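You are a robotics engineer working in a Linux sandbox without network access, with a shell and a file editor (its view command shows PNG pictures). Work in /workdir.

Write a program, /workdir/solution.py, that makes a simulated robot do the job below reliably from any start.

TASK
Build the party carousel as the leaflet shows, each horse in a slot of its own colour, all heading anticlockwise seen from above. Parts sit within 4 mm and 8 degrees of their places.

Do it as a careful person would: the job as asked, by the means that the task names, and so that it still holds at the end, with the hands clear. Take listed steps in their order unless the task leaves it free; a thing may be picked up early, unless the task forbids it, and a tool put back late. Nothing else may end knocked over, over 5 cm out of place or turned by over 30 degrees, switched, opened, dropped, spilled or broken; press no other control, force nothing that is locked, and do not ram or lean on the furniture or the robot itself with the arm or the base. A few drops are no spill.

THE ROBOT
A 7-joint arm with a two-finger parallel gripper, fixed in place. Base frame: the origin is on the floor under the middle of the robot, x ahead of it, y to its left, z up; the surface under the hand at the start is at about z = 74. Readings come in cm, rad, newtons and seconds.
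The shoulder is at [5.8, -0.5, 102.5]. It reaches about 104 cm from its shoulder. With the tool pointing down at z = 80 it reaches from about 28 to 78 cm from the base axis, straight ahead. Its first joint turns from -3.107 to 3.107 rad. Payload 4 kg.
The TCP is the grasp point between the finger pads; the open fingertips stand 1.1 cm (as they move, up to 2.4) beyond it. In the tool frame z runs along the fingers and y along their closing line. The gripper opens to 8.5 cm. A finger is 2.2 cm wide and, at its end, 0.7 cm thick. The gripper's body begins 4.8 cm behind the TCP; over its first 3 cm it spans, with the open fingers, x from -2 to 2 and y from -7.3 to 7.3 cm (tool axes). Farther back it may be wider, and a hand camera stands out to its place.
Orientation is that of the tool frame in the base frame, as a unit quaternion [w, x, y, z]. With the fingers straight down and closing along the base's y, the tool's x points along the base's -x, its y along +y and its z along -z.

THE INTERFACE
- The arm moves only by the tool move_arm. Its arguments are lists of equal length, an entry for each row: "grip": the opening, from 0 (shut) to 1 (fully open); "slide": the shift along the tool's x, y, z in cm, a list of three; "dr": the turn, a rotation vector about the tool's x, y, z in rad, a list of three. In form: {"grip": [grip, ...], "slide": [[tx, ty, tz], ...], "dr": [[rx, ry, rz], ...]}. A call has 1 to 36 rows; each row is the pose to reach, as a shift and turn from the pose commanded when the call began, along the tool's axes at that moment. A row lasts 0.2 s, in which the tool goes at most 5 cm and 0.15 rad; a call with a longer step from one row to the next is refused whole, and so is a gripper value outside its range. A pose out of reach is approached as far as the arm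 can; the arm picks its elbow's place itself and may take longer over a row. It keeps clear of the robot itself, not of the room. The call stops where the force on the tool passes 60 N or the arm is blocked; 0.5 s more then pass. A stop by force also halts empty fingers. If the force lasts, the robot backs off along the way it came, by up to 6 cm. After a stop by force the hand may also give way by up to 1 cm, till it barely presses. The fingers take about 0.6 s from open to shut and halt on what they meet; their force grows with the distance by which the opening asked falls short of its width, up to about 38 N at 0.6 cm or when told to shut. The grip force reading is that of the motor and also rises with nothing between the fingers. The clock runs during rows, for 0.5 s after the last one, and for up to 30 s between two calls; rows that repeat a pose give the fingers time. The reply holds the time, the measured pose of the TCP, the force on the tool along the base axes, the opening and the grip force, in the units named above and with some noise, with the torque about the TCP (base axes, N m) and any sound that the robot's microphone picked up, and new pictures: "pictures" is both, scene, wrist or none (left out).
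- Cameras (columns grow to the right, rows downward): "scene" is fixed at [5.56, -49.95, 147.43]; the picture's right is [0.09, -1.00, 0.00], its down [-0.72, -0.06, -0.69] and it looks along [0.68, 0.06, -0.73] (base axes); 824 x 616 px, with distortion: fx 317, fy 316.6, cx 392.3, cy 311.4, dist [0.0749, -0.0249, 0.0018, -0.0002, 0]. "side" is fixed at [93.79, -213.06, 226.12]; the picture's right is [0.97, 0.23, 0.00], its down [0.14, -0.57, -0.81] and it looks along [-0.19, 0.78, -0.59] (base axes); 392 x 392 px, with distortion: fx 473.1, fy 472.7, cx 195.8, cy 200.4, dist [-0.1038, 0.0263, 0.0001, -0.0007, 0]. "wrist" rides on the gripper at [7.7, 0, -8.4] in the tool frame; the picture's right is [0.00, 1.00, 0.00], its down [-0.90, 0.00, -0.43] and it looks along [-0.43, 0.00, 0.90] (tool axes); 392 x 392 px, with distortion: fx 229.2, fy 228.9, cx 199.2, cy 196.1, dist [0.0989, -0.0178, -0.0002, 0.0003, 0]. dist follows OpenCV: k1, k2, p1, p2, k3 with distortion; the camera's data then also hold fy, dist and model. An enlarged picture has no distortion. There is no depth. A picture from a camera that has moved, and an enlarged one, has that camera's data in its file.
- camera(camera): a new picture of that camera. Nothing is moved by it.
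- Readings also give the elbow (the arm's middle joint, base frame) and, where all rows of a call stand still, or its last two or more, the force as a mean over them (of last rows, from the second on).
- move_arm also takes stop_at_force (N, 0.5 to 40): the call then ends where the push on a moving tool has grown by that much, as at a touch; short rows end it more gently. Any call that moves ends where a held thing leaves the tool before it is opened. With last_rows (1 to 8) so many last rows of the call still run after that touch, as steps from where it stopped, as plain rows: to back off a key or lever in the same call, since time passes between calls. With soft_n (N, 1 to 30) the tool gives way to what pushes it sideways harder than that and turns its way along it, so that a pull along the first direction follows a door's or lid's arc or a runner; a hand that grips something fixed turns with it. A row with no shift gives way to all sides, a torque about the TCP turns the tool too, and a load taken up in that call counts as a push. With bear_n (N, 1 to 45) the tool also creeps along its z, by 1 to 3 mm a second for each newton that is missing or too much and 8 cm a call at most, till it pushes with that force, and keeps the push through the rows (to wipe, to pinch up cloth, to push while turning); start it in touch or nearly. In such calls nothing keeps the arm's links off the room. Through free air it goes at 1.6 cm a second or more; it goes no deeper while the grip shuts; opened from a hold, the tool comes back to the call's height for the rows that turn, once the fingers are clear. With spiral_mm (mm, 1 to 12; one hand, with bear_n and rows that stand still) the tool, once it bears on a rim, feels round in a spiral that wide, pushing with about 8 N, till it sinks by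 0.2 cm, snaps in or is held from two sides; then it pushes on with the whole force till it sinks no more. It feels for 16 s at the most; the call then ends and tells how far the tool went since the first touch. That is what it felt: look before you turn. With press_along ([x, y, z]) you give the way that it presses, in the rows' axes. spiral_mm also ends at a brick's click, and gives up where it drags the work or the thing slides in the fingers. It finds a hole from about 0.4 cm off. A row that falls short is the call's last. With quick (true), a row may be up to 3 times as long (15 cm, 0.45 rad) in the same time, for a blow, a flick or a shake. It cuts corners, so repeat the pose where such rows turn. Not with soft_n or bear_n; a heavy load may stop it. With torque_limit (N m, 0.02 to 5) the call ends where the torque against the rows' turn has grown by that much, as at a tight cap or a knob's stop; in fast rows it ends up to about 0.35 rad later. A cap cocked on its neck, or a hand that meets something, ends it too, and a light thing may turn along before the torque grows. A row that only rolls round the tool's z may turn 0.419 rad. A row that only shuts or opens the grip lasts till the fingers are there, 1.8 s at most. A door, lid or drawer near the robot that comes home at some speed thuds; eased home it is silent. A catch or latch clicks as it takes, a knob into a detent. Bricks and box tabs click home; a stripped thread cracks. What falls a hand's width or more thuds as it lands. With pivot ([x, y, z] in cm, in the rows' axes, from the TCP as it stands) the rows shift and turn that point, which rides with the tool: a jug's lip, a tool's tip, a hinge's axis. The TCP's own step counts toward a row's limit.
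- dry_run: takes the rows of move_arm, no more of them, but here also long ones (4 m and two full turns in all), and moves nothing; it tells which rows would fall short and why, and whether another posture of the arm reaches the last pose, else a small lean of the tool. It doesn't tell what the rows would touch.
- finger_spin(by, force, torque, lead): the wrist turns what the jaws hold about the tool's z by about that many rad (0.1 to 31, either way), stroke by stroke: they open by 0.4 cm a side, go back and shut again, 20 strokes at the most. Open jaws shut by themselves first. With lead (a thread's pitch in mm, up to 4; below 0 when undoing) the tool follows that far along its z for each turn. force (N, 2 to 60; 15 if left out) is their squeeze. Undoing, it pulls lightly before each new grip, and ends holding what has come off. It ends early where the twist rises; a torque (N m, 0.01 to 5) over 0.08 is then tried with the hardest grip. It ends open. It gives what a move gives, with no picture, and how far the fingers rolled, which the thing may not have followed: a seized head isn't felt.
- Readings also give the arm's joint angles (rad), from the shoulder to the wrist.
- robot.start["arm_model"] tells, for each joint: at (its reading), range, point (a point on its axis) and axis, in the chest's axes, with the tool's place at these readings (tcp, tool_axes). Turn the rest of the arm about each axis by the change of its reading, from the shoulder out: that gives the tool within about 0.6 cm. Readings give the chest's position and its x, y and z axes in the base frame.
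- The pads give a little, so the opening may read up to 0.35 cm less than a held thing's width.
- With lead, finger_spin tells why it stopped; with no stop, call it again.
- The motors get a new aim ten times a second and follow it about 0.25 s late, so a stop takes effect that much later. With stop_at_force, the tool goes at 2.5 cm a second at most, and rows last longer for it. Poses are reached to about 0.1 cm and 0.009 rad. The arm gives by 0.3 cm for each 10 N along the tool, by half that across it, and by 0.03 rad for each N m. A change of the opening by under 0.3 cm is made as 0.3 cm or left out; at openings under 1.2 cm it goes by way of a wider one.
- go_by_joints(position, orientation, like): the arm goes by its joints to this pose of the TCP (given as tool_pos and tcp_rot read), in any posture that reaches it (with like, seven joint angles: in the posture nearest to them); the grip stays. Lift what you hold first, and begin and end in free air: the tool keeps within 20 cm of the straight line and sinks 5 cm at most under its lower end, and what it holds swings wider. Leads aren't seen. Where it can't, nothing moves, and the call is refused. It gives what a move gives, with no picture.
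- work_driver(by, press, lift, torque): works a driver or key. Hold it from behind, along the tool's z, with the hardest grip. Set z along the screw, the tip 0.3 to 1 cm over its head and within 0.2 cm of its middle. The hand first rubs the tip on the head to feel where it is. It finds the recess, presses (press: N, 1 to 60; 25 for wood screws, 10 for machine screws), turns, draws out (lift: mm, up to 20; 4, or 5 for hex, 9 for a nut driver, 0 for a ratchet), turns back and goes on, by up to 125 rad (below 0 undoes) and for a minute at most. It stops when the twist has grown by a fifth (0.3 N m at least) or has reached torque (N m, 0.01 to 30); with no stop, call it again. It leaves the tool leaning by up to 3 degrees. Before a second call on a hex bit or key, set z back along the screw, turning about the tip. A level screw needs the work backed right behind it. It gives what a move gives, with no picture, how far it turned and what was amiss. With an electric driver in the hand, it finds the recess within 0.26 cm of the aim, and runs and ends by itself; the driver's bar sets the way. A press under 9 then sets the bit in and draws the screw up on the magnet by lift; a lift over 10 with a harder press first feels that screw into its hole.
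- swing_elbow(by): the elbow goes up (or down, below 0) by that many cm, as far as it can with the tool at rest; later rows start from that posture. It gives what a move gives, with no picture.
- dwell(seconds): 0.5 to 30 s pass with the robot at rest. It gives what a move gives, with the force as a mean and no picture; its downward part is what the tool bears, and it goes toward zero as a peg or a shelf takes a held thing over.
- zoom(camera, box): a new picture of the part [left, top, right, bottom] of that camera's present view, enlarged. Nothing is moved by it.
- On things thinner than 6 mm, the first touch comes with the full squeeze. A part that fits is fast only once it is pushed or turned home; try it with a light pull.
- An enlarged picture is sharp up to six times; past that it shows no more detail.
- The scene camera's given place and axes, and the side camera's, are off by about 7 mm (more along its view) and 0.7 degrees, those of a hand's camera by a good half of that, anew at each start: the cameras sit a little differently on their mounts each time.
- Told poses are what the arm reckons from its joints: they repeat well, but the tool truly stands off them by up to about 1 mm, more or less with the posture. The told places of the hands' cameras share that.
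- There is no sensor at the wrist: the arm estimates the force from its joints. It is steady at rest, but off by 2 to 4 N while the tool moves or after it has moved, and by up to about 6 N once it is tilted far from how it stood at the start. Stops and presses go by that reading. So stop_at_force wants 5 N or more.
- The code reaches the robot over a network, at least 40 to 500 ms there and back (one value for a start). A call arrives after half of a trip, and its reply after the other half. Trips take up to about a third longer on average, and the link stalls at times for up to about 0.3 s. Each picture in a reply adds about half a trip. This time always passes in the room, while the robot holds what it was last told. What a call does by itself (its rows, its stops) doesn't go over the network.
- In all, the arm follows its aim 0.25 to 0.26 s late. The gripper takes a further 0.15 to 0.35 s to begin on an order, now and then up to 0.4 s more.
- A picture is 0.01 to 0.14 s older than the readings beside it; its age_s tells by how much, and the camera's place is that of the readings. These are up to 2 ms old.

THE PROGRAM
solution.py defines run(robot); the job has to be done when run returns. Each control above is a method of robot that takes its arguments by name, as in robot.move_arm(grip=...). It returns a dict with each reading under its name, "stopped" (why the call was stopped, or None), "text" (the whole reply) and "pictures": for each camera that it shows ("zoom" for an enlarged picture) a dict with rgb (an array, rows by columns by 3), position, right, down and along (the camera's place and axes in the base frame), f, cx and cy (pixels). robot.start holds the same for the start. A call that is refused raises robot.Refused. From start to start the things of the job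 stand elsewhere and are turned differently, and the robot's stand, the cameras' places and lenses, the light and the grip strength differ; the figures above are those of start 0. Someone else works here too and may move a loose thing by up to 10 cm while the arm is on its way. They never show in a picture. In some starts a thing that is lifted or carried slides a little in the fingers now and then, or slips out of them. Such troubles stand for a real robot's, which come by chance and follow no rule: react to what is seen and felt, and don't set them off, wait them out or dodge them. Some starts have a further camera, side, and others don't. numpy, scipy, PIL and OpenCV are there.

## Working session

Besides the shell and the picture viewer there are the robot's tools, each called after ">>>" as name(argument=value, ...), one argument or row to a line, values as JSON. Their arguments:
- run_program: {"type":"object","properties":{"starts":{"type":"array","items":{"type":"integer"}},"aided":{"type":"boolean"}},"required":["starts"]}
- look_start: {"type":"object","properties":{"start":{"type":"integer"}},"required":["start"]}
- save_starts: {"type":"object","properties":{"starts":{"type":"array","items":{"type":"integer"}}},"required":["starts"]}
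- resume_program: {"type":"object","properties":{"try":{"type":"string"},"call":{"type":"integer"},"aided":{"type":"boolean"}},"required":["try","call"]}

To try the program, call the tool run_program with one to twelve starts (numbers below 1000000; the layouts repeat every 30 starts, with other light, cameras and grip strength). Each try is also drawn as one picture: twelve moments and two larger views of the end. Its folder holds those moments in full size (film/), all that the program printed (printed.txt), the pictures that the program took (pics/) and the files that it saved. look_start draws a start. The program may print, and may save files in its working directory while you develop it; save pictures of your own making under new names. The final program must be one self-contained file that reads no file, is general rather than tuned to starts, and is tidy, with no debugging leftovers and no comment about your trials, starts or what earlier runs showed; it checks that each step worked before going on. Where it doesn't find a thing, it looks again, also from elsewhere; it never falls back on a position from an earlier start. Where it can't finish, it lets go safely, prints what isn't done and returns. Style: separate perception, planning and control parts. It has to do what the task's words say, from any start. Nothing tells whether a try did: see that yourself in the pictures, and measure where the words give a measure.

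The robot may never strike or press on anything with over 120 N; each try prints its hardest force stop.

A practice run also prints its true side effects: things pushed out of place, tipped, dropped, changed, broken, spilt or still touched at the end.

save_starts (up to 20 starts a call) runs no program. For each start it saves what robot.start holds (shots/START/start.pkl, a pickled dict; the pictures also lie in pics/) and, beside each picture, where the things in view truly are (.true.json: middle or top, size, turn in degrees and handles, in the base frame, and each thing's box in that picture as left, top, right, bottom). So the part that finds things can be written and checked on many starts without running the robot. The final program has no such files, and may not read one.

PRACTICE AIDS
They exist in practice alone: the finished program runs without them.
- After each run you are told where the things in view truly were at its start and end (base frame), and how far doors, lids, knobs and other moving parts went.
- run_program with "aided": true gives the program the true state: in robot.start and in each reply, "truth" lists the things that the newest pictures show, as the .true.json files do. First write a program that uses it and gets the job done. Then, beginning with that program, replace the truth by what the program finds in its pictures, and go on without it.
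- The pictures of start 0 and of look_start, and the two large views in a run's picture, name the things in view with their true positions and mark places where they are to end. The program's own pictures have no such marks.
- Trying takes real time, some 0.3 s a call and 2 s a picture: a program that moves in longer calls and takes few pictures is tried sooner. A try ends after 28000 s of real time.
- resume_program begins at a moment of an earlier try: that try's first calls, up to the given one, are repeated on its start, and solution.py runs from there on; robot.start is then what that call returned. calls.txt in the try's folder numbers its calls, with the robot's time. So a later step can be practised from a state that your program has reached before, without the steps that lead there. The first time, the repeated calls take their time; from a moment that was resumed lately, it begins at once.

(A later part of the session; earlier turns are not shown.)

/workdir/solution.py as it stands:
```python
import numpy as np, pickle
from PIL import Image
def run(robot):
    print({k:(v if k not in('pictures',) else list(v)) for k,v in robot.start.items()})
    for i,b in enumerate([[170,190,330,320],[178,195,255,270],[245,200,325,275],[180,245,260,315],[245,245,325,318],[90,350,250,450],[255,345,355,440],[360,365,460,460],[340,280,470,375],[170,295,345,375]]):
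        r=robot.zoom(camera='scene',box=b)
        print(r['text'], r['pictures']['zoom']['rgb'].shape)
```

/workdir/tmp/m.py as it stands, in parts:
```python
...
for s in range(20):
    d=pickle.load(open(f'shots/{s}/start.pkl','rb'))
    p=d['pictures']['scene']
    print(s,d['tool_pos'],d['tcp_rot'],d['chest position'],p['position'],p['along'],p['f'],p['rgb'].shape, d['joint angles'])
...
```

View /workdir/tmp/a.png

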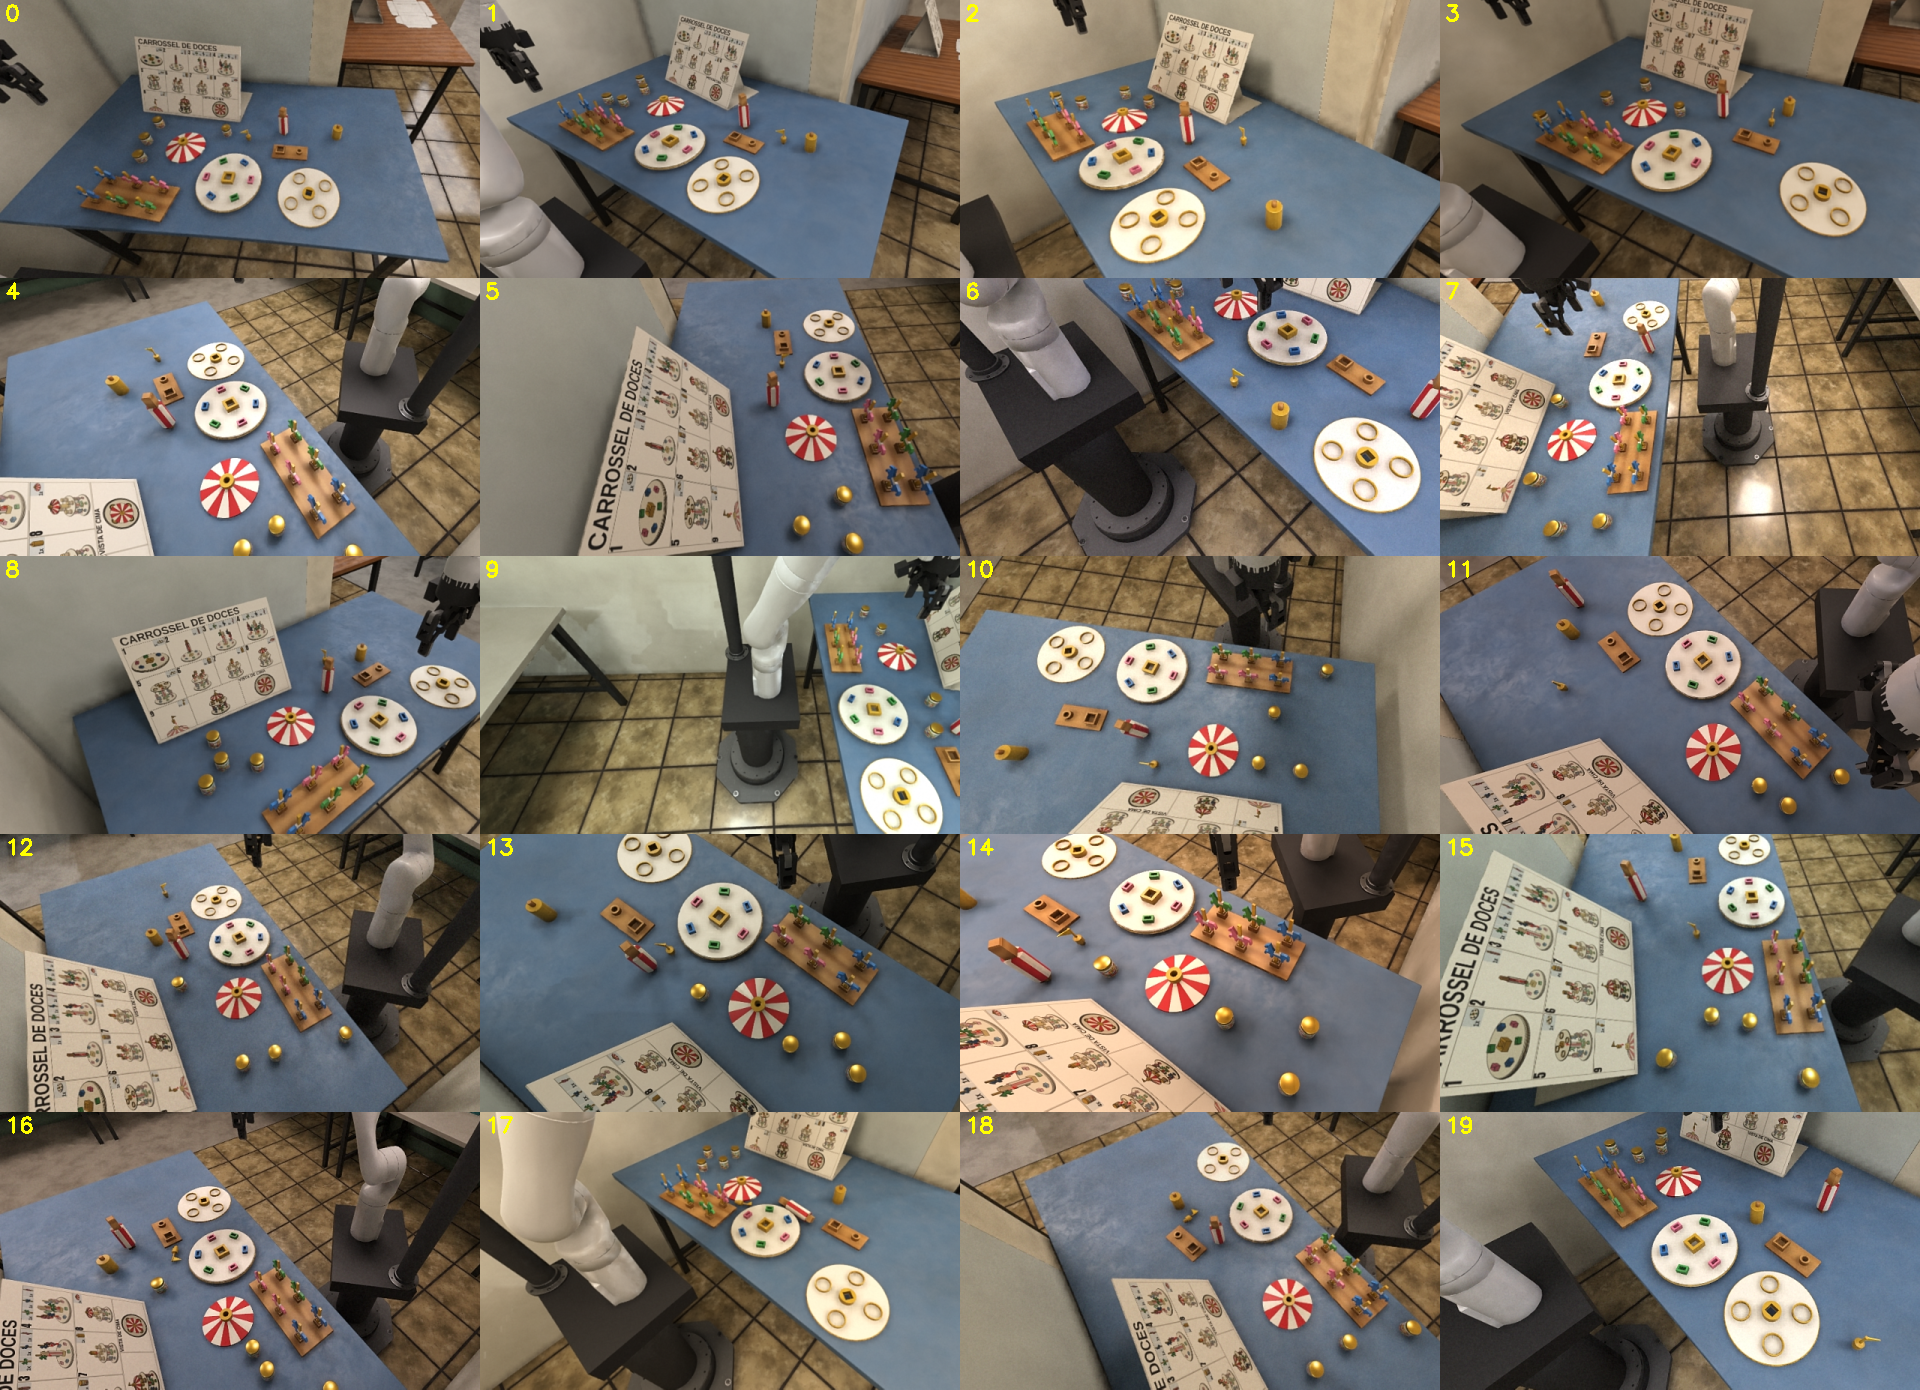

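```bash
cd /workdir; cat > tmp/t.py <<'E'
import json,glob,numpy as np
def truth(s):
    T=[]
    for f in sorted(glob.glob(f'shots/{s}/pics/*.true.json')):
        for t in json.load(open(f))['things']:
            if not any(t['name']==u['name'] and t['centre']==u['centre'] for u in T): T.append(t)
    return T
if __name__=='__main__':
  for s in range(20):
    T=truth(s)
    print(s,len(T))
    for t in T:
        if 'horse' in t['name'] and t is not T[1]: continue
        print('    ',t['name'][-8:],t['centre'],t['yaw'],t['tilt'] or '', 'r=%.0f'%np.hypot(t['centre'][0]-5.8,t['centre'][1]),end=';')
    print()
  S={}
  for s in range(20):
    for t in truth(s): S.setdefault(t['name'],set()).add((tuple(t['size']),tuple(t['foot_top_z'])))
  print(S)
E
python3 tmp/t.py
```

```text
0 16
     sel base [44.0, -25.0, 75.8] -90.0  r=46;     nk horse [39.5, 3.4, 79.6] -96.0  r=34;     d column [66.8, -40.6, 81.0] -111.0  r=73;     sel deck [41.5, -51.7, 74.9] -12.0  r=63;     vour jar [66.6, 9.7, 76.1] -79.0  r=62;     vour jar [50.2, 8.2, 76.1] -167.0  r=45;     vour jar [64.6, -18.3, 76.1] -119.0  r=62;     vour jar [58.1, 10.2, 76.1] 172.0  r=53;     per post [67.0, -61.5, 77.4] -114.0  r=87;     d canopy [56.7, -4.8, 76.2] 92.0  r=51;     sel flag [62.1, -26.5, 77.0] 104.0  r=62;
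1 16
     sel base [44.5, 10.3, 75.8] -91.0  r=40;     nk horse [41.6, 39.9, 79.6] -92.0  r=54;     d column [64.7, -4.5, 81.0] 63.0  r=59;     sel deck [41.1, -13.8, 74.9] -90.0  r=38;     vour jar [63.8, 46.9, 76.1] -129.0  r=75;     vour jar [51.5, 52.5, 76.1] 180.0  r=70;     vour jar [68.5, 55.2, 76.1] -52.0  r=84;     vour jar [53.3, 45.9, 76.1] 127.0  r=66;     per post [65.8, -29.5, 77.4] 146.0  r=67;     d canopy [60.6, 31.0, 76.2] -98.0  r=63;     sel flag [63.6, -19.8, 77.0] 112.0  r=61;
2 16
     sel base [44.0, 10.0, 75.8] -90.0  r=39;     nk horse [39.5, 36.7, 79.6] -90.0  r=50;     d column [62.0, 5.6, 81.0] -52.0  r=56;     sel deck [40.7, -14.4, 74.9] -89.0  r=38;     vour jar [47.5, 48.8, 76.1] -21.0  r=64;     vour jar [64.4, 33.7, 76.1] -76.0  r=68;     vour jar [42.5, 57.8, 76.1] 110.0  r=68;     vour jar [61.7, 46.1, 76.1] -168.0  r=72;     per post [58.4, -32.4, 77.4] 121.0  r=62;     d canopy [53.9, 30.4, 76.2] -91.0  r=57;     sel flag [73.2, -5.7, 77.0] 75.0  r=68;
3 16
     sel base [41.5, -15.8, 75.8] 90.0  r=39;     nk horse [38.9, 9.8, 79.6] -93.0  r=35;     d column [63.6, -20.1, 81.0] -170.0  r=61;     sel deck [47.3, -54.8, 74.9] -178.0  r=69;     vour jar [65.8, 12.5, 76.1] 42.0  r=61;     vour jar [37.6, 28.1, 76.1] 122.0  r=42;     vour jar [58.9, -6.7, 76.1] -170.0  r=54;     vour jar [53.6, 18.6, 76.1] -107.0  r=51;     per post [74.4, -38.7, 77.4] 43.0  r=79;     d canopy [54.3, 4.0, 76.2] -89.0  r=49;     sel flag [66.9, -35.6, 77.0] 8.0  r=71;
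4 16
     sel base [48.8, 27.6, 75.8] -45.0  r=51;     nk horse [26.2, 45.5, 79.6] -46.0  r=50;     d column [64.0, 36.3, 81.0] -160.0  r=69;     sel deck [62.1, 7.7, 74.9] -39.0  r=57;     vour jar [33.2, 61.1, 76.1] 165.0  r=67;     vour jar [26.4, 64.9, 76.1] -88.0  r=68;     vour jar [11.9, 57.9, 76.1] -9.0  r=58;     vour jar [27.6, 55.8, 76.1] 132.0  r=60;     per post [85.1, 27.3, 77.4] -56.0  r=84;     d canopy [41.0, 49.4, 76.2] -25.0  r=61;     sel flag [82.6, 12.2, 77.0] -1.0  r=78;
5 16
     sel base [58.1, 14.5, 75.8] -47.0  r=54;     nk horse [37.3, 30.6, 79.6] -46.0  r=44;     d column [66.7, 36.3, 81.0] 69.0  r=71;     sel deck [75.0, -6.3, 74.9] -44.0  r=69;     vour jar [26.2, 59.6, 76.1] 5.0  r=63;     vour jar [37.4, 45.8, 76.1] 51.0  r=56;     vour jar [31.5, 52.3, 76.1] 16.0  r=58;     vour jar [40.9, 56.7, 76.1] -37.0  r=67;     per post [94.1, 9.3, 77.4] -95.0  r=89;     d canopy [51.7, 37.7, 76.2] -47.0  r=59;     sel flag [74.3, 21.9, 77.0] -113.0  r=72;
6 16
     sel base [55.0, -23.7, 75.8] 177.0  r=55;     nk horse [37.3, 1.4, 79.6] -90.0  r=32;     d column [57.1, -60.0, 81.0] -155.0  r=79;     sel deck [40.0, -58.8, 74.9] 167.0  r=68;     vour jar [46.7, 20.0, 76.1] 173.0  r=46;     vour jar [33.0, 21.4, 76.1] -48.0  r=35;     vour jar [45.2, 13.3, 76.1] 62.0  r=42;     vour jar [58.8, 15.6, 76.1] -163.0  r=55;     per post [33.8, -41.3, 77.4] 176.0  r=50;     d canopy [54.9, -3.3, 76.2] -98.0  r=49;     sel flag [33.9, -27.8, 77.0] -69.0  r=40;
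7 16
     sel base [43.8, 10.9, 75.8] -89.0  r=40;     nk horse [38.2, 36.5, 79.6] -89.0  r=49;     d column [35.1, -4.4, 81.0] -107.0  r=30;     sel deck [39.7, -25.7, 74.9] -105.0  r=43;     vour jar [50.6, 57.2, 76.1] -3.0  r=73;     vour jar [60.3, 44.4, 76.1] 149.0  r=70;     vour jar [61.9, 18.7, 76.1] 7.0  r=59;     vour jar [39.3, 56.4, 76.1] -174.0  r=66;     per post [61.4, -34.7, 77.4] 50.0  r=66;     d canopy [54.9, 32.1, 76.2] -83.0  r=59;     sel flag [77.8, -15.2, 77.0] 36.0  r=74;
8 16
     sel base [51.7, -3.9, 75.8] -177.0  r=46;     nk horse [48.4, 23.8, 79.6] -90.0  r=49;     d column [71.1, -1.4, 81.0] 112.0  r=65;     sel deck [50.1, -33.3, 74.9] -166.0  r=55;     vour jar [67.1, 38.0, 76.1] 89.0  r=72;     vour jar [61.4, 31.1, 76.1] -130.0  r=64;     vour jar [74.6, 36.7, 76.1] -106.0  r=78;     vour jar [63.7, 43.7, 76.1] 109.0  r=73;     per post [76.1, -22.2, 77.4] -159.0  r=74;     d canopy [66.7, 16.4, 76.2] -86.0  r=63;     sel flag [82.7, -10.1, 77.0] -6.0  r=78;
9 16
     sel base [39.5, -10.9, 75.8] 85.0  r=35;     nk horse [39.0, 18.7, 79.6] -93.0  r=38;     d column [62.7, -17.5, 81.0] 57.0  r=60;     sel deck [39.9, -35.4, 74.9] -83.0  r=49;     vour jar [55.4, -18.1, 76.1] 151.0  r=53;     vour jar [49.1, 38.0, 76.1] 11.0  r=58;     vour jar [59.8, -7.4, 76.1] 54.0  r=55;     vour jar [52.9, 26.4, 76.1] 180.0  r=54;     per post [60.3, -39.1, 77.4] -166.0  r=67;     d canopy [55.7, 13.3, 76.2] -107.0  r=52;     sel flag [69.1, -26.6, 77.0] -110.0  r=69;
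10 16
     sel base [48.6, 22.5, 75.8] -56.0  r=48;     nk horse [26.7, 43.0, 79.6] -44.0  r=48;     d column [59.7, 38.0, 81.0] 35.0  r=66;     sel deck [66.4, 2.1, 74.9] 64.0  r=61;     vour jar [6.1, 54.9, 76.1] -54.0  r=55;     vour jar [26.9, 55.8, 76.1] -119.0  r=60;     vour jar [38.5, 63.9, 76.1] -82.0  r=72;     vour jar [30.7, 71.9, 76.1] -28.0  r=76;     per post [88.4, 23.4, 77.4] -49.0  r=86;     d canopy [46.5, 53.7, 76.2] -63.0  r=67;     sel flag [61.5, 47.1, 77.0] -43.0  r=73;
11 16
     sel base [50.6, 15.9, 75.8] -46.0  r=48;     nk horse [31.5, 34.5, 79.6] -44.0  r=43;     d column [90.4, -2.2, 81.0] 115.0  r=85;     sel deck [65.8, -2.6, 74.9] -48.0  r=60;     vour jar [34.3, 47.1, 76.1] -21.0  r=55;     vour jar [27.8, 50.8, 76.1] 64.0  r=55;     vour jar [15.6, 44.0, 76.1] 68.0  r=45;     vour jar [37.3, 59.6, 76.1] -26.0  r=67;     per post [89.8, 8.2, 77.4] 16.0  r=84;     d canopy [45.7, 39.7, 76.2] -49.0  r=56;     sel flag [86.2, 25.4, 77.0] 171.0  r=84;
12 16
     sel base [54.7, 12.5, 75.8] -43.0  r=50;     nk horse [33.9, 29.0, 79.6] -47.0  r=40;     d column [70.7, 22.7, 81.0] 104.0  r=69;     sel deck [70.9, -5.3, 74.9] 46.0  r=65;     vour jar [39.4, 51.4, 76.1] -174.0  r=61;     vour jar [32.0, 47.3, 76.1] -56.0  r=54;     vour jar [66.2, 33.8, 76.1] -59.0  r=69;     vour jar [14.7, 38.4, 76.1] -22.0  r=39;     per post [82.9, 18.8, 77.4] -143.0  r=79;     d canopy [47.6, 33.3, 76.2] -46.0  r=53;     sel flag [91.3, -4.4, 77.0] -100.0  r=86;
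13 16
     sel base [48.8, 27.6, 75.8] -45.0  r=51;     nk horse [28.2, 42.6, 79.6] -47.0  r=48;     d column [66.3, 37.2, 81.0] -144.0  r=71;     sel deck [64.5, 3.8, 74.9] -70.0  r=59;     vour jar [25.7, 60.8, 76.1] 33.0  r=64;     vour jar [24.1, 67.5, 76.1] 71.0  r=70;     vour jar [36.6, 60.0, 76.1] 119.0  r=67;     vour jar [54.9, 45.8, 76.1] -22.0  r=67;     per post [90.8, 19.6, 77.4] -53.0  r=87;     d canopy [42.2, 50.7, 76.2] -44.0  r=62;     sel flag [62.1, 34.1, 77.0] -18.0  r=66;
14 16
     sel base [54.3, 10.7, 75.8] 142.0  r=50;     nk horse [34.9, 30.3, 79.6] -41.0  r=42;     d column [77.5, 28.1, 81.0] -80.0  r=77;     sel deck [74.1, -12.1, 74.9] -177.0  r=69;     vour jar [41.2, 46.5, 76.1] -73.0  r=58;     vour jar [25.6, 51.7, 76.1] -10.0  r=55;     vour jar [64.5, 29.4, 76.1] -180.0  r=66;     vour jar [32.2, 60.4, 76.1] -37.0  r=66;     per post [98.9, 2.2, 77.4] -166.0  r=93;     d canopy [50.0, 35.5, 76.2] -42.0  r=57;     sel flag [71.8, 20.7, 77.0] 18.0  r=69;
15 16
     sel base [51.2, 20.3, 75.8] 134.0  r=50;     nk horse [29.1, 38.7, 79.6] -47.0  r=45;     d column [79.4, 41.4, 81.0] 118.0  r=84;     sel deck [70.2, -0.7, 74.9] -43.0  r=64;     vour jar [37.3, 68.7, 76.1] 173.0  r=76;     vour jar [12.6, 53.2, 76.1] 98.0  r=54;     vour jar [28.3, 51.9, 76.1] -159.0  r=57;     vour jar [35.7, 56.3, 76.1] 179.0  r=64;     per post [89.6, 15.8, 77.4] 83.0  r=85;     d canopy [41.4, 44.0, 76.2] -128.0  r=57;     sel flag [56.2, 41.3, 77.0] 3.0  r=65;
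16 16
     sel base [52.3, 17.0, 75.8] -45.0  r=50;     nk horse [30.5, 34.0, 79.6] -45.0  r=42;     d column [83.4, 17.3, 81.0] 53.0  r=80;     sel deck [66.9, -6.3, 74.9] -155.0  r=61;     vour jar [66.6, 30.9, 76.1] 7.0  r=68;     vour jar [35.2, 44.9, 76.1] -53.0  r=54;     vour jar [30.7, 49.3, 76.1] 67.0  r=55;     vour jar [15.7, 51.4, 76.1] 4.0  r=52;     per post [84.7, 26.2, 77.4] 29.0  r=83;     d canopy [44.2, 37.8, 76.2] -45.0  r=54;     sel flag [67.1, 18.5, 74.7] -169.0 90 r=64;
17 16
     sel base [43.1, -14.5, 75.8] -89.0  r=40;     nk horse [40.6, 12.1, 79.6] -84.0  r=37;     d column [55.4, -16.9, 75.8] -5.0 90 r=52;     sel deck [39.1, -45.1, 74.9] -38.0  r=56;     vour jar [51.4, 25.8, 76.1] -41.0  r=52;     vour jar [66.5, 23.0, 76.1] 123.0  r=65;     vour jar [58.1, 20.9, 76.1] 108.0  r=56;     vour jar [59.1, 31.6, 76.1] -106.0  r=62;     per post [69.6, -24.5, 77.4] 98.0  r=68;     d canopy [53.0, 5.5, 76.2] -90.0  r=48;     sel flag [47.7, -0.6, 74.6] 23.0 90 r=42;
18 16
     sel base [45.1, 19.5, 75.8] -130.0  r=44;     nk horse [21.9, 40.5, 79.6] -44.0  r=44;     d column [56.9, 31.1, 81.0] 103.0  r=60;     sel deck [62.7, -2.9, 74.9] -84.0  r=57;     vour jar [2.6, 49.5, 76.1] 51.0  r=50;     vour jar [18.4, 67.5, 76.1] -15.0  r=69;     vour jar [18.4, 55.4, 76.1] 97.0  r=57;     vour jar [26.4, 62.5, 76.1] 134.0  r=66;     per post [73.6, 19.5, 77.4] -39.0  r=71;     d canopy [34.0, 47.5, 76.2] 163.0  r=55;     sel flag [68.9, 23.2, 74.7] -36.0 90 r=67;
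19 16
     sel base [41.5, -16.0, 75.8] -91.0  r=39;     nk horse [40.7, 15.4, 79.6] -90.0  r=38;     d column [75.3, -30.7, 81.0] -105.0  r=76;     sel deck [42.5, -40.0, 74.9] 88.0  r=54;     vour jar [63.7, 28.9, 76.1] 165.0  r=65;     vour jar [47.3, 34.5, 76.1] 124.0  r=54;     vour jar [51.3, 24.8, 76.1] -151.0  r=52;     vour jar [59.3, 23.5, 76.1] 174.0  r=58;     per post [59.7, -20.1, 77.4] 136.0  r=58;     d canopy [53.9, 7.4, 76.2] 21.0  r=49;     sel flag [49.8, -56.2, 77.0] -48.0  r=71;
{'carousel base': {((21.0, 21.0, 3.5), (74.0, 77.5))}, 'pink horse': {((5.9, 0.6, 9.2), (75.0, 84.2))}, 'blue horse': {((5.9, 0.6, 9.2), (75.0, 84.2))}, 'green horse': {((5.9, 0.6, 9.2), (75.0, 84.2))}, 'striped column': {((3.6, 3.6, 14.0), (73.3, 78.3)), ((3.6, 3.6, 14.0), (74.0, 88.0))}, 'carousel deck': {((19.5, 19.5, 1.9), (74.0, 75.9))}, 'favour jar': {((3.4, 3.4, 4.2), (74.0, 78.2))}, 'upper post': {((3.6, 3.6, 6.9), (74.0, 80.9))}, 'striped canopy': {((13.8, 13.8, 4.4), (74.0, 78.4))}, 'carousel flag': {((3.6, 1.8, 6.0), (74.0, 80.0)), ((3.6, 1.8, 6.0), (73.2, 76.0)), ((3.6, 1.8, 6.0), (73.5, 75.9))}}
```

>>> save_starts(
  starts=[20,21,22,23,24,25,26,27,28,29,30,46,47,48,77],
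)

```text
shots/20: start.pkl, pics/000_scene.true.json, pics/000_wrist.true.json, pics/000_side.true.json
shots/21: start.pkl, pics/000_scene.true.json, pics/000_wrist.true.json, pics/000_side.true.json
shots/22: start.pkl, pics/000_scene.true.json, pics/000_wrist.true.json, pics/000_side.true.json
shots/23: start.pkl, pics/000_scene.true.json, pics/000_wrist.true.json
shots/24: start.pkl, pics/000_scene.true.json, pics/000_wrist.true.json
shots/25: start.pkl, pics/000_scene.true.json, pics/000_wrist.true.json, pics/000_side.true.json
shots/26: start.pkl, pics/000_scene.true.json, pics/000_wrist.true.json
shots/27: start.pkl, pics/000_scene.true.json, pics/000_wrist.true.json, pics/000_side.true.json
shots/28: start.pkl, pics/000_scene.true.json, pics/000_wrist.true.json, pics/000_side.true.json
shots/29: start.pkl, pics/000_scene.true.json, pics/000_wrist.true.json, pics/000_side.true.json
shots/30: start.pkl, pics/000_scene.true.json, pics/000_wrist.true.json
shots/46: start.pkl, pics/000_scene.true.json, pics/000_wrist.true.json, pics/000_side.true.json
shots/47: start.pkl, pics/000_scene.true.json, pics/000_wrist.true.json
shots/48: start.pkl, pics/000_scene.true.json, pics/000_wrist.true.json, pics/000_side.true.json
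shots/77: start.pkl, pics/000_scene.true.json, pics/000_wrist.true.json, pics/000_side.true.json
```

```bash
cd /workdir; cat > tmp/t2.py <<'E'
from t import *
import pickle,cv2
L=list(range(20,31))+[46,47,48,77]
for s in L:
    T=truth(s)
    print(s,len(T),end=' ')
    for t in T:
        if 'horse' in t['name'] and t is not T[1]: continue
        print(t['name'].split()[-1],t['centre'][:2],int(t['yaw']),('TILT',t['tilt']) if t['tilt'] else '', 'r=%.0f'%np.hypot(t['centre'][0]-5.8,t['centre'][1]),end='; ')
    print()
ims=[]
for s in list(range(20,30))+[16,17]:
    d=pickle.load(open(f'shots/{s}/start.pkl','rb'))
    p=d['pictures']['scene']
    im=cv2.resize(p['rgb'],None,fx=0.58,fy=0.58,interpolation=cv2.INTER_AREA)
    cv2.putText(im,str(s),(5,20),0,0.7,(255,255,0),2)
    ims.append(im)
m=np.vstack([np.hstack(ims[i:i+4]) for i in range(0,12,4)])
cv2.imwrite('tmp/a.png',m[...,::-1])
E
python3 tmp/t2.py
```

```text
20 16 base [45.3, 13.0] -90  r=42; horse [44.6, 40.9] -89  r=56; column [60.6, 16.5] 102  r=57; deck [46.3, -12.9] 170  r=43; jar [68.4, 25.5] 101  r=68; jar [60.3, 57.3] -9  r=79; jar [43.3, 66.2] 112  r=76; jar [46.0, 57.2] -89  r=70; post [80.5, -11.4] -124  r=76; canopy [56.4, 38.4] -97  r=64; flag [72.7, -8.5] -105  r=67; 
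21 16 base [45.3, 24.0] -45  r=46; horse [22.7, 41.4] -44  r=45; column [69.2, 31.2] 89  r=71; deck [62.3, 1.1] -115  r=57; jar [18.5, 64.2] -156  r=65; jar [32.0, 55.3] 47  r=61; jar [23.4, 53.6] -120  r=56; jar [6.0, 51.8] 86  r=52; post [78.9, 27.1] -126  r=78; canopy [37.1, 44.9] -45  r=55; flag [84.5, 14.8] 16  r=80; 
22 16 base [54.9, 18.4] -45  r=52; horse [34.1, 38.2] -45  r=48; column [64.0, 35.8] -58  r=68; deck [72.0, -3.9] -166  r=66; jar [35.2, 56.5] -37  r=64; jar [38.7, 63.5] -26  r=72; jar [16.4, 45.2] -1  r=46; jar [43.8, 55.1] 158  r=67; post [93.4, 13.9] 38  r=89; canopy [48.8, 42.3] -28  r=60; flag [72.3, 29.7] 14  r=73; 
23 16 base [46.6, 18.8] 49  r=45; horse [24.8, 38.1] -41  r=43; column [63.3, 39.3] 155  r=70; deck [63.5, 0.6] -44  r=58; jar [15.8, 60.1] 172  r=61; jar [36.0, 63.2] -93  r=70; jar [33.1, 55.8] -88  r=62; jar [27.3, 50.4] 151  r=55; post [84.3, 16.8] 108  r=80; canopy [39.6, 45.2] -42  r=56; flag [62.6, 29.1] 57  r=64; 
24 16 base [46.9, 18.0] -51  r=45; horse [26.8, 38.3] -48  r=44; column [88.5, 22.4] 160  r=86; deck [65.5, 0.2] -135  r=60; jar [29.5, 56.4] 156  r=61; jar [21.5, 61.2] 98  r=63; jar [27.7, 47.4] 31  r=52; jar [5.7, 50.5] 93  r=51; post [80.7, 20.6] -59  r=78; canopy [41.9, 41.9] -41  r=55; flag [67.7, 32.1] 16  r=70; 
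25 16 base [52.4, 19.0] -136  r=50; horse [33.3, 38.2] -41  r=47; column [67.3, 34.0] 102  r=70; deck [70.2, 2.8] -129  r=64; jar [36.9, 46.0] -5  r=56; jar [39.5, 55.4] -148  r=65; jar [14.0, 51.1] -138  r=52; jar [50.6, 54.5] 33  r=71; post [80.8, 29.0] -28  r=80; canopy [47.7, 41.4] -45  r=59; flag [86.9, 23.2] -29  r=84; 
26 16 base [43.8, 10.5] -3  r=39; horse [39.4, 37.2] -95  r=50; column [66.6, 5.7] 104  r=61; deck [40.5, -18.6] 3  r=39; jar [43.0, 60.0] 87  r=71; jar [48.4, 43.3] 150  r=61; jar [52.7, 61.0] 166  r=77; jar [48.3, 50.9] 135  r=66; post [62.4, -26.4] 46  r=62; canopy [53.1, 31.9] -97  r=57; flag [69.5, -7.5] -105  r=64; 
27 16 base [55.1, 20.0] -43  r=53; horse [33.8, 36.9] -48  r=46; column [70.9, 32.3] 63  r=73; deck [71.6, 1.8] -47  r=66; jar [24.8, 59.2] 25  r=62; jar [16.8, 54.2] 16  r=55; jar [60.5, 46.7] -113  r=72; jar [36.8, 56.9] 24  r=65; post [87.3, 21.4] -110  r=84; canopy [47.8, 41.4] -45  r=59; flag [89.7, -7.5] 163  r=84; 
28 16 base [46.2, 2.9] -89  r=41; horse [46.3, 32.3] -81  r=52; column [72.3, -8.0] 143  r=67; deck [46.7, -21.4] -85  r=46; jar [48.7, 50.9] 33  r=67; jar [54.9, 57.5] 150  r=76; jar [54.2, 41.2] -78  r=64; jar [41.3, 49.6] -142  r=61; post [67.0, 0.2] 177  r=61; canopy [59.7, 27.7] -88  r=61; flag [75.8, -15.8] 34  r=72; 
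29 16 base [39.8, -19.5] 87  r=39; horse [39.5, 7.1] -87  r=34; column [59.2, -28.3] 146  r=60; deck [41.8, -46.0] -93  r=58; jar [41.2, 28.4] 99  r=45; jar [47.6, 24.3] -143  r=48; jar [55.8, 17.5] -69  r=53; jar [64.3, 18.9] 39  r=61; post [63.6, -57.1] 166  r=81; canopy [54.2, 5.2] -94  r=49; flag [65.9, -48.2] 141  r=77; 
30 16 base [44.0, -25.0] -90  r=46; horse [39.5, 3.4] -96  r=34; column [66.8, -40.6] -111  r=73; deck [41.5, -51.7] -12  r=63; jar [66.6, 9.7] -79  r=62; jar [50.2, 8.2] -167  r=45; jar [64.6, -18.3] -119  r=62; jar [58.1, 10.2] 172  r=53; post [67.0, -61.5] -114  r=87; canopy [56.7, -4.8] 92  r=51; flag [62.1, -26.5] 104  r=62; 
46 16 base [52.3, 17.0] -45  r=50; horse [30.5, 34.0] -45  r=42; column [83.4, 17.3] 53  r=80; deck [66.9, -6.3] -155  r=61; jar [66.6, 30.9] 7  r=68; jar [35.2, 44.9] -53  r=54; jar [30.7, 49.3] 67  r=55; jar [15.7, 51.4] 4  r=52; post [84.7, 26.2] 29  r=83; canopy [44.2, 37.8] -45  r=54; flag [67.1, 18.5] -169 ('TILT', 90) r=64; 
47 16 base [43.1, -14.5] -89  r=40; horse [40.6, 12.1] -84  r=37; column [55.4, -16.9] -5 ('TILT', 90) r=52; deck [39.1, -45.1] -38  r=56; jar [51.4, 25.8] -41  r=52; jar [66.5, 23.0] 123  r=65; jar [58.1, 20.9] 108  r=56; jar [59.1, 31.6] -106  r=62; post [69.6, -24.5] 98  r=68; canopy [53.0, 5.5] -90  r=48; flag [47.7, -0.6] 23 ('TILT', 90) r=42; 
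48 16 base [45.1, 19.5] -130  r=44; horse [21.9, 40.5] -44  r=44; column [56.9, 31.1] 103  r=60; deck [62.7, -2.9] -84  r=57; jar [2.6, 49.5] 51  r=50; jar [18.4, 67.5] -15  r=69; jar [18.4, 55.4] 97  r=57; jar [26.4, 62.5] 134  r=66; post [73.6, 19.5] -39  r=71; canopy [34.0, 47.5] 163  r=55; flag [68.9, 23.2] -36 ('TILT', 90) r=67; 
77 16 base [43.1, -14.6] -89  r=40; horse [40.6, 12.1] -85  r=37; column [55.4, -17.0] -5 ('TILT', 90) r=52; deck [39.0, -45.1] -38  r=56; jar [51.4, 25.8] -41  r=52; jar [66.5, 22.9] 123  r=65; jar [58.1, 20.9] 108  r=56; jar [59.1, 31.6] -106  r=62; post [69.6, -24.5] 98  r=68; canopy [53.0, 5.5] -90  r=48; flag [47.7, -0.6] 23 ('TILT', 90) r=42; 
```

View /workdir/tmp/a.png

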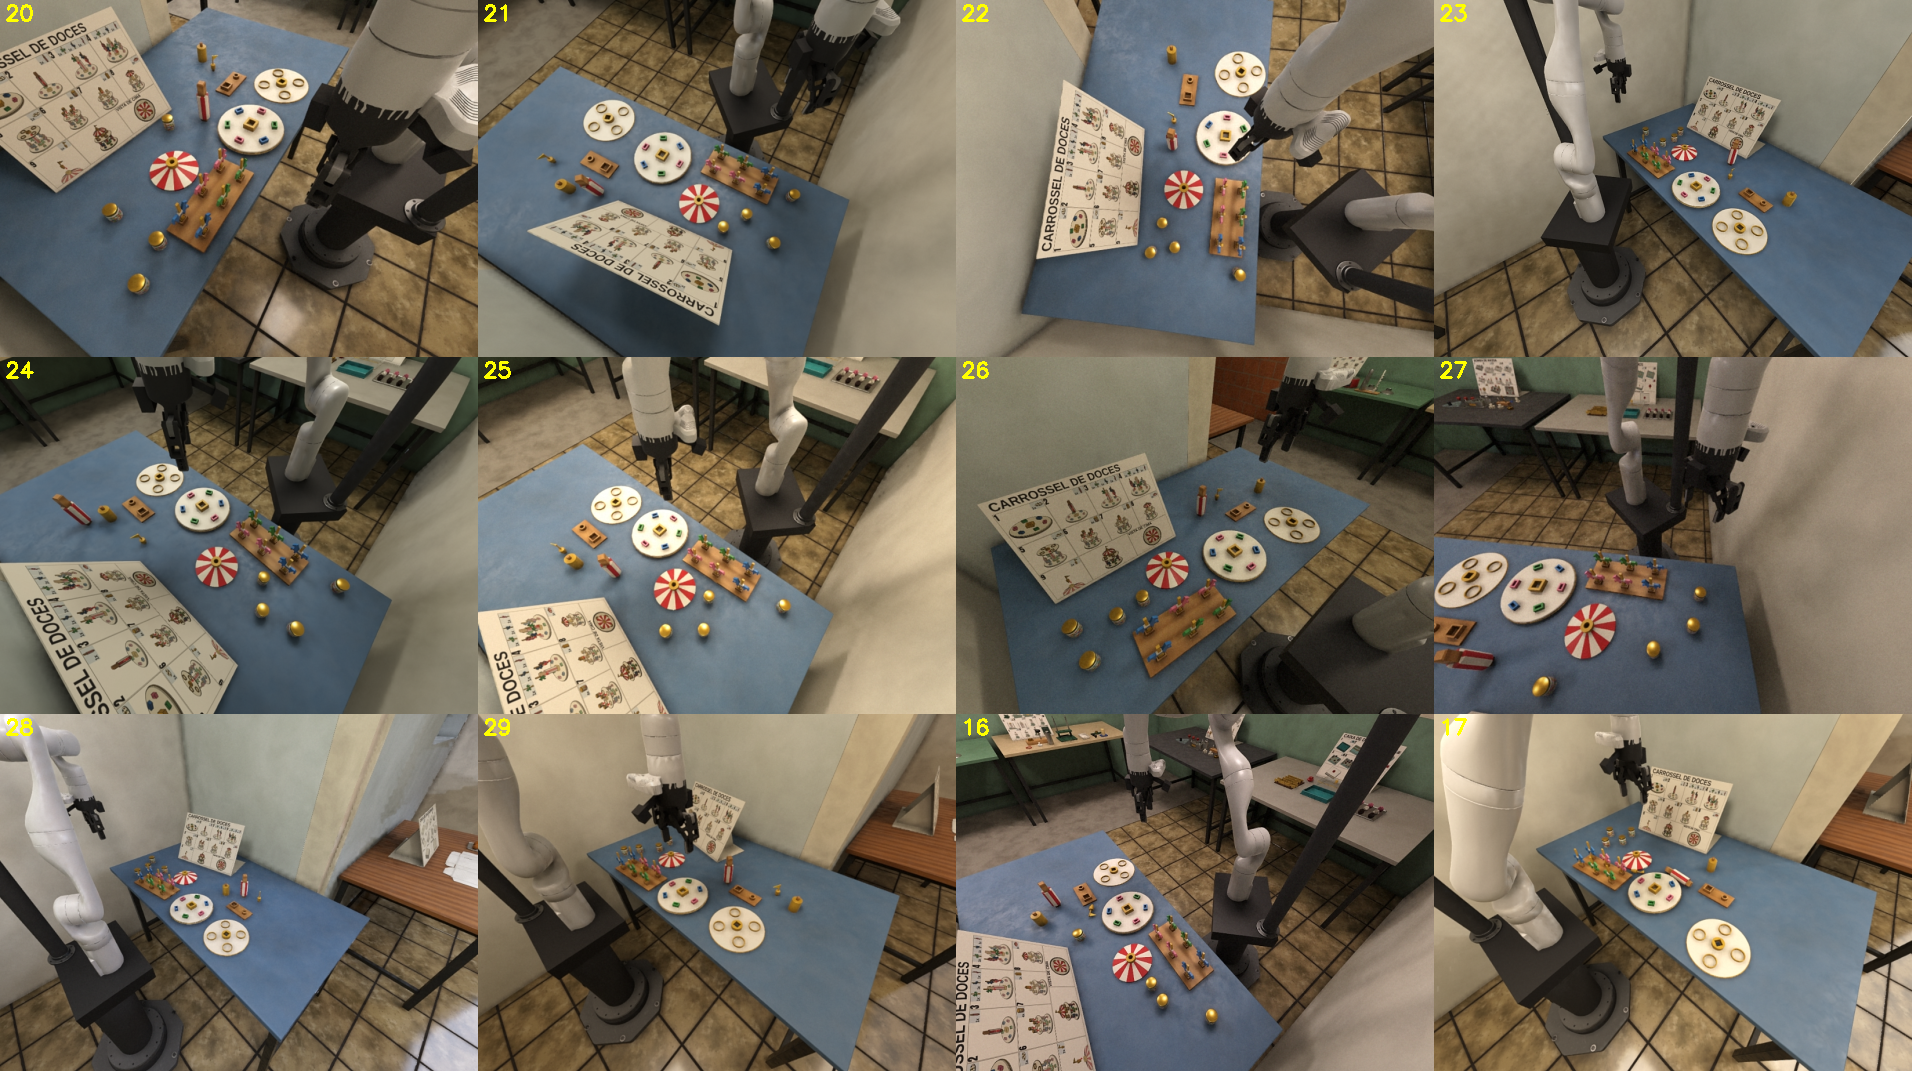

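```bash
cd /workdir; cat > tmp/base_lib.py <<'E'
import numpy as np, pickle, cv2, time, os
from scipy.spatial.transform import Rotation as Rot
def Rq(q): return Rot.from_quat([q[1],q[2],q[3],q[0]]).as_matrix()
def qR(R):
    q=Rot.from_matrix(R).as_quat(); return [q[3],q[0],q[1],q[2]]
def tool(psi,tilt=0):
    c,s=np.cos(psi),np.sin(psi)
    R=np.array([[-c,-s,0],[-s,c,0],[0,0,-1.]])
    return R@Rot.from_rotvec([0,-tilt,0]).as_matrix()
class A:
    def __init__(s,robot):
        s.r=robot; s.last=robot.start; s.g=1.0; s.log=[]
    def pose(s): return np.array(s.last['tool_pos']),Rq(s.last['tcp_rot'])
    def rows(s,p,R,step=4.,rs=0.13):
        p0,R0=s.pose(); d=R0.T@(np.array(p)-p0); w=Rot.from_matrix(R0.T@R).as_rotvec()
        n=int(max(1,np.ceil(np.linalg.norm(d)/step),np.ceil(np.linalg.norm(w)/rs)))
        return dict(grip=[s.g]*n,slide=[list(d*(i+1)/n) for i in range(n)],dr=[list(w*(i+1)/n) for i in range(n)])
    def go(s,p,R,step=4.,**k):
        s.last=s.r.move_arm(**s.rows(p,R,step),**k)
        p1,R1=s.pose()
        print('go err',np.round(p1-p,2),round(np.linalg.norm(Rot.from_matrix(R1.T@R).as_rotvec()),3),s.last['joint angles'],s.last['stopped'])
        return s.last
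    def joints(s,p,R,like=None):
        k={} if like is None else dict(like=like)
        s.last=s.r.go_by_joints(position=list(map(float,p)),orientation=qR(R),**k)
        p1,R1=s.pose()
        print('joints err',np.round(p1-p,2),s.last['joint angles'],s.last['stopped'])
    def pic(s,tag,cam='wrist',box=None):
        r=s.r.camera(camera=cam) if box is None else s.r.zoom(camera=cam,box=box)
        p=list(r['pictures'].values())[0]
        s.log.append(dict(tag=tag,cam=cam,box=box,pic=p,last={k:v for k,v in s.last.items() if k!='pictures'}))
        return r
    def save(s): pickle.dump(s.log,open('log.pkl','wb'))
E
cat tmp/base_lib.py > solution.py; cat >> solution.py <<'E'
def run(robot):
    a=A(robot); print(os.getcwd(), os.listdir('.'), os.path.exists('/workdir/tmp'), os.cpu_count())
    t=time.process_time(); x=np.random.rand(1000,1000); [cv2.GaussianBlur(x,(0,0),3) for i in range(20)]; print('cpu',time.process_time()-t)
    r=robot.move_arm(grip=[1],slide=[[0,0,0]],dr=[[0,0,0]],pictures='wrist'); print(r['text'], r.keys())
    r=robot.camera(camera='wrist'); print(r['text'], r.keys(),{k:v for k,v in r['pictures']['wrist'].items() if k!='rgb'})
    r=robot.zoom(camera='wrist',box=[100,100,200,200]); print(r['text'], r.keys(),{k:(v if k!='rgb' else v.shape) for k,v in r['pictures']['zoom'].items()})
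    r=robot.zoom(camera='wrist',box=[0,0,60,40]); print(r['text'], r.keys(),{k:(v if k!='rgb' else v.shape) for k,v in r['pictures']['zoom'].items()})
    r=robot.zoom(camera='wrist',box=[0,0,392,392]); print(r['text'], r.keys(),{k:(v if k!='rgb' else v.shape) for k,v in r['pictures']['zoom'].items()})
    for p,tilt in [([78,0,80],0),([82,0,80],0),([86,0,80],0),([99,0,79],0.5),([99,0,79],0.8),([30,0,100],0),([45,0,120],0)]:
        r=robot.dry_run(**a.rows(p,tool(-0.3,tilt),step=50,rs=1)); print(p,tilt,r['text'],list(r.keys()))
    r=robot.dry_run(**a.rows([44,-25,100],tool(0),step=50,rs=1)); print(r['text'])
    a.go([44,-25,100],tool(0))
    a.go([44,-25,100],tool(-0.5))
    a.go([44,-25,100],tool(-1.5))
    a.go([44,-25,100],tool(-3))
    a.go([44,-25,100],tool(-4.5))
    a.go([44,-25,100],tool(-6))
    print(a.last['text'])
    a.joints([44,-25,100],tool(0),like=[-0.58,0.4,0,1.6,0,1.2,-2.5])
    print(a.last['text'])
    a.joints([44,-25,100],tool(-1),like=[-0.58,0.4,0,1.6,0,1.2,2.5])
    print(a.last['text'])
E
```

```text
(no output)
```

>>> run_program(
  starts=[0],
)

```text
start 0: the program ran to its end; ended at 36 s after 21 calls; force stops 0; side effects: none; picture: runs/004_start0/film.png
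truly, at the start (base frame, cm): carousel base middle [44.0, -25.0, 75.8], turned -90.0 degrees; pink horse middle [39.5, 3.4, 79.6], turned -96.0 degrees; blue horse middle [34.2, 13.0, 79.6], turned -96.0 degrees; green horse middle [32.2, -4.9, 79.6], turned -96.0 degrees; pink horse middle [38.5, -5.6, 79.6], turned -96.0 degrees; blue horse middle [40.5, 12.3, 79.6], turned -96.0 degrees; green horse middle [33.2, 4.1, 79.6], turned -96.0 degrees; striped column middle [66.8, -40.6, 81.0], turned -111.0 degrees; carousel deck middle [41.5, -51.7, 74.9], turned -12.0 degrees; favour jar middle [66.6, 9.7, 76.1], turned -79.0 degrees; favour jar middle [50.2, 8.2, 76.1], turned -167.0 degrees; favour jar middle [64.6, -18.3, 76.1], turned -119.0 degrees; favour jar middle [58.1, 10.2, 76.1], turned 172.0 degrees; upper post middle [67.0, -61.5, 77.4], turned -114.0 degrees; striped canopy middle [56.7, -4.8, 76.2], turned 92.0 degrees; carousel flag middle [62.1, -26.5, 77.0], turned 104.0 degrees
truly, at the end (base frame, cm): carousel base middle [44.0, -25.0, 75.8], turned -90.0 degrees; pink horse middle [39.5, 3.4, 79.6], turned -96.0 degrees; blue horse middle [34.2, 13.0, 79.6], turned -96.0 degrees; green horse middle [32.2, -4.9, 79.6], turned -96.0 degrees; pink horse middle [38.5, -5.6, 79.6], turned -96.0 degrees; blue horse middle [40.5, 12.3, 79.6], turned -96.0 degrees; green horse middle [33.2, 4.1, 79.6], turned -96.0 degrees; striped column middle [66.8, -40.6, 81.0], turned -111.0 degrees; carousel deck middle [41.5, -51.7, 74.9], turned -12.0 degrees; favour jar middle [66.6, 9.7, 76.1], turned -79.0 degrees; favour jar middle [50.2, 8.2, 76.1], turned -167.0 degrees; favour jar middle [64.6, -18.3, 76.1], turned -119.0 degrees; favour jar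 middle [58.1, 10.2, 76.1], turned 172.0 degrees; upper post middle [67.0, -61.5, 77.4], turned -114.0 degrees; striped canopy middle [56.7, -4.8, 76.2], turned 92.0 degrees; carousel flag middle [62.1, -26.5, 77.0], turned 104.0 degrees
 it does with the tool turned by [0.244, -0.471, 0.0] rad about the base axes) ['stopped', 'text', 'would fall short', 'pictures']
[99, 0, 79] 0.5 would fall short: row 2 (row 2: joint 4 at its end (1 is at the shoulder); short by 8.9 cm and 0.07 rad; no clear posture reaches the last pose from here) ['stopped', 'text', 'would fall short', 'pictures']
[99, 0, 79] 0.8 every row is in reach ['stopped', 'text', 'every row is in reach', 'pictures']
[30, 0, 100] 0 every row is in reach ['stopped', 'text', 'every row is in reach', 'pictures']
[45, 0, 120] 0 every row is in reach ['stopped', 'text', 'every row is in reach', 'pictures']
every row is in reach
go err [ 0.07  0.1  -0.01] 0.002 [-1.302, 0.84, -1.48, 1.496, 0.836, 1.555, 2.991] None
go err [ 0.01 -0.16  0.09] 0.005 [-1.297, 0.761, -1.361, 1.496, 0.745, 1.48, 2.576] None
go err [-0.04  0.07 -0.08] 0.009 [-1.229, 0.623, -1.108, 1.503, 0.565, 1.367, 1.712] None
go err [ 0.   -0.01  0.07] 0.003 [-1.063, 0.487, -0.74, 1.504, 0.333, 1.279, 0.426] None
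go err [ 0.02  0.   -0.09] 0.005 [-0.834, 0.417, -0.365, 1.515, 0.15, 1.239, -0.913] None
go err [0.   0.03 0.01] 0.007 [-0.6, 0.382, -0.026, 1.532, 0.014, 1.222, -2.283] None
t: 18.9
tool_pos: [44.0, -24.97, 100.01]
tcp_rot: [0.001, -0.143, 0.99, -0.003]
force: [-0.1, 1.1, -0.1]
ft_torque: [-0.18, 0.12, 0.18]
opening: 8.51
finger_force: 0.1
joint angles: [-0.6, 0.382, -0.026, 1.532, 0.014, 1.222, -2.283]
elbow: [18.58, -9.31, 141.5]
joints allow a turn about the tool's z of: [0.873, -6.283]
chest position: [0.0, 0.01, 102.48]
chest axes: [[1.0, 0.0, 0.0], [0.0, 1.0, 0.0], [0.0, 0.0, 1.0]]
joints err [ 0.03 -0.01 -0.01] [-0.557, 0.384, 0.042, 1.527, -0.019, 1.227, -2.539] None
t: 20.3
tool_pos: [44.03, -25.01, 99.99]
tcp_rot: [0.002, 0.0, 1.0, 0.0]
force: [0.0, 0.3, -1.2]
ft_torque: [-0.1, 0.26, -0.07]
opening: 8.51
finger_force: 0.1
joint angles: [-0.557, 0.384, 0.042, 1.527, -0.019, 1.227, -2.539]
elbow: [19.11, -8.8, 141.51]
chest position: [0.0, 0.01, 102.48]
chest axes: [[1.0, 0.0, 0.0], [0.0, 1.0, 0.0], [0.0, 0.0, 1.0]]
joints err [-0.05  0.04 -0.02] [-0.634, 0.389, -0.07, 1.524, 0.03, 1.232, 2.695] None
t: 36.1
tool_pos: [43.95, -24.96, 99.98]
tcp_rot: [-0.001, 0.482, 0.876, 0.0]
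force: [-0.5, 0.4, -0.9]
ft_torque: [0.12, -0.1, 0.49]
opening: 8.51
finger_force: 0.0
joint angles: [-0.634, 0.389, -0.07, 1.524, 0.03, 1.232, 2.695]
elbow: [18.5, -9.9, 141.39]
chest position: [0.0, 0.01, 102.48]
chest axes: [[1.0, 0.0, 0.0], [0.0, 1.0, 0.0], [0.0, 0.0, 1.0]]
```

```bash
cd /workdir; cat runs/002*/printed.txt | head -c 9000; cat runs/002*/calls.txt
```

```text
cat: 'runs/002*/printed.txt': No such file or directory
cat: 'runs/002*/calls.txt': No such file or directory
```

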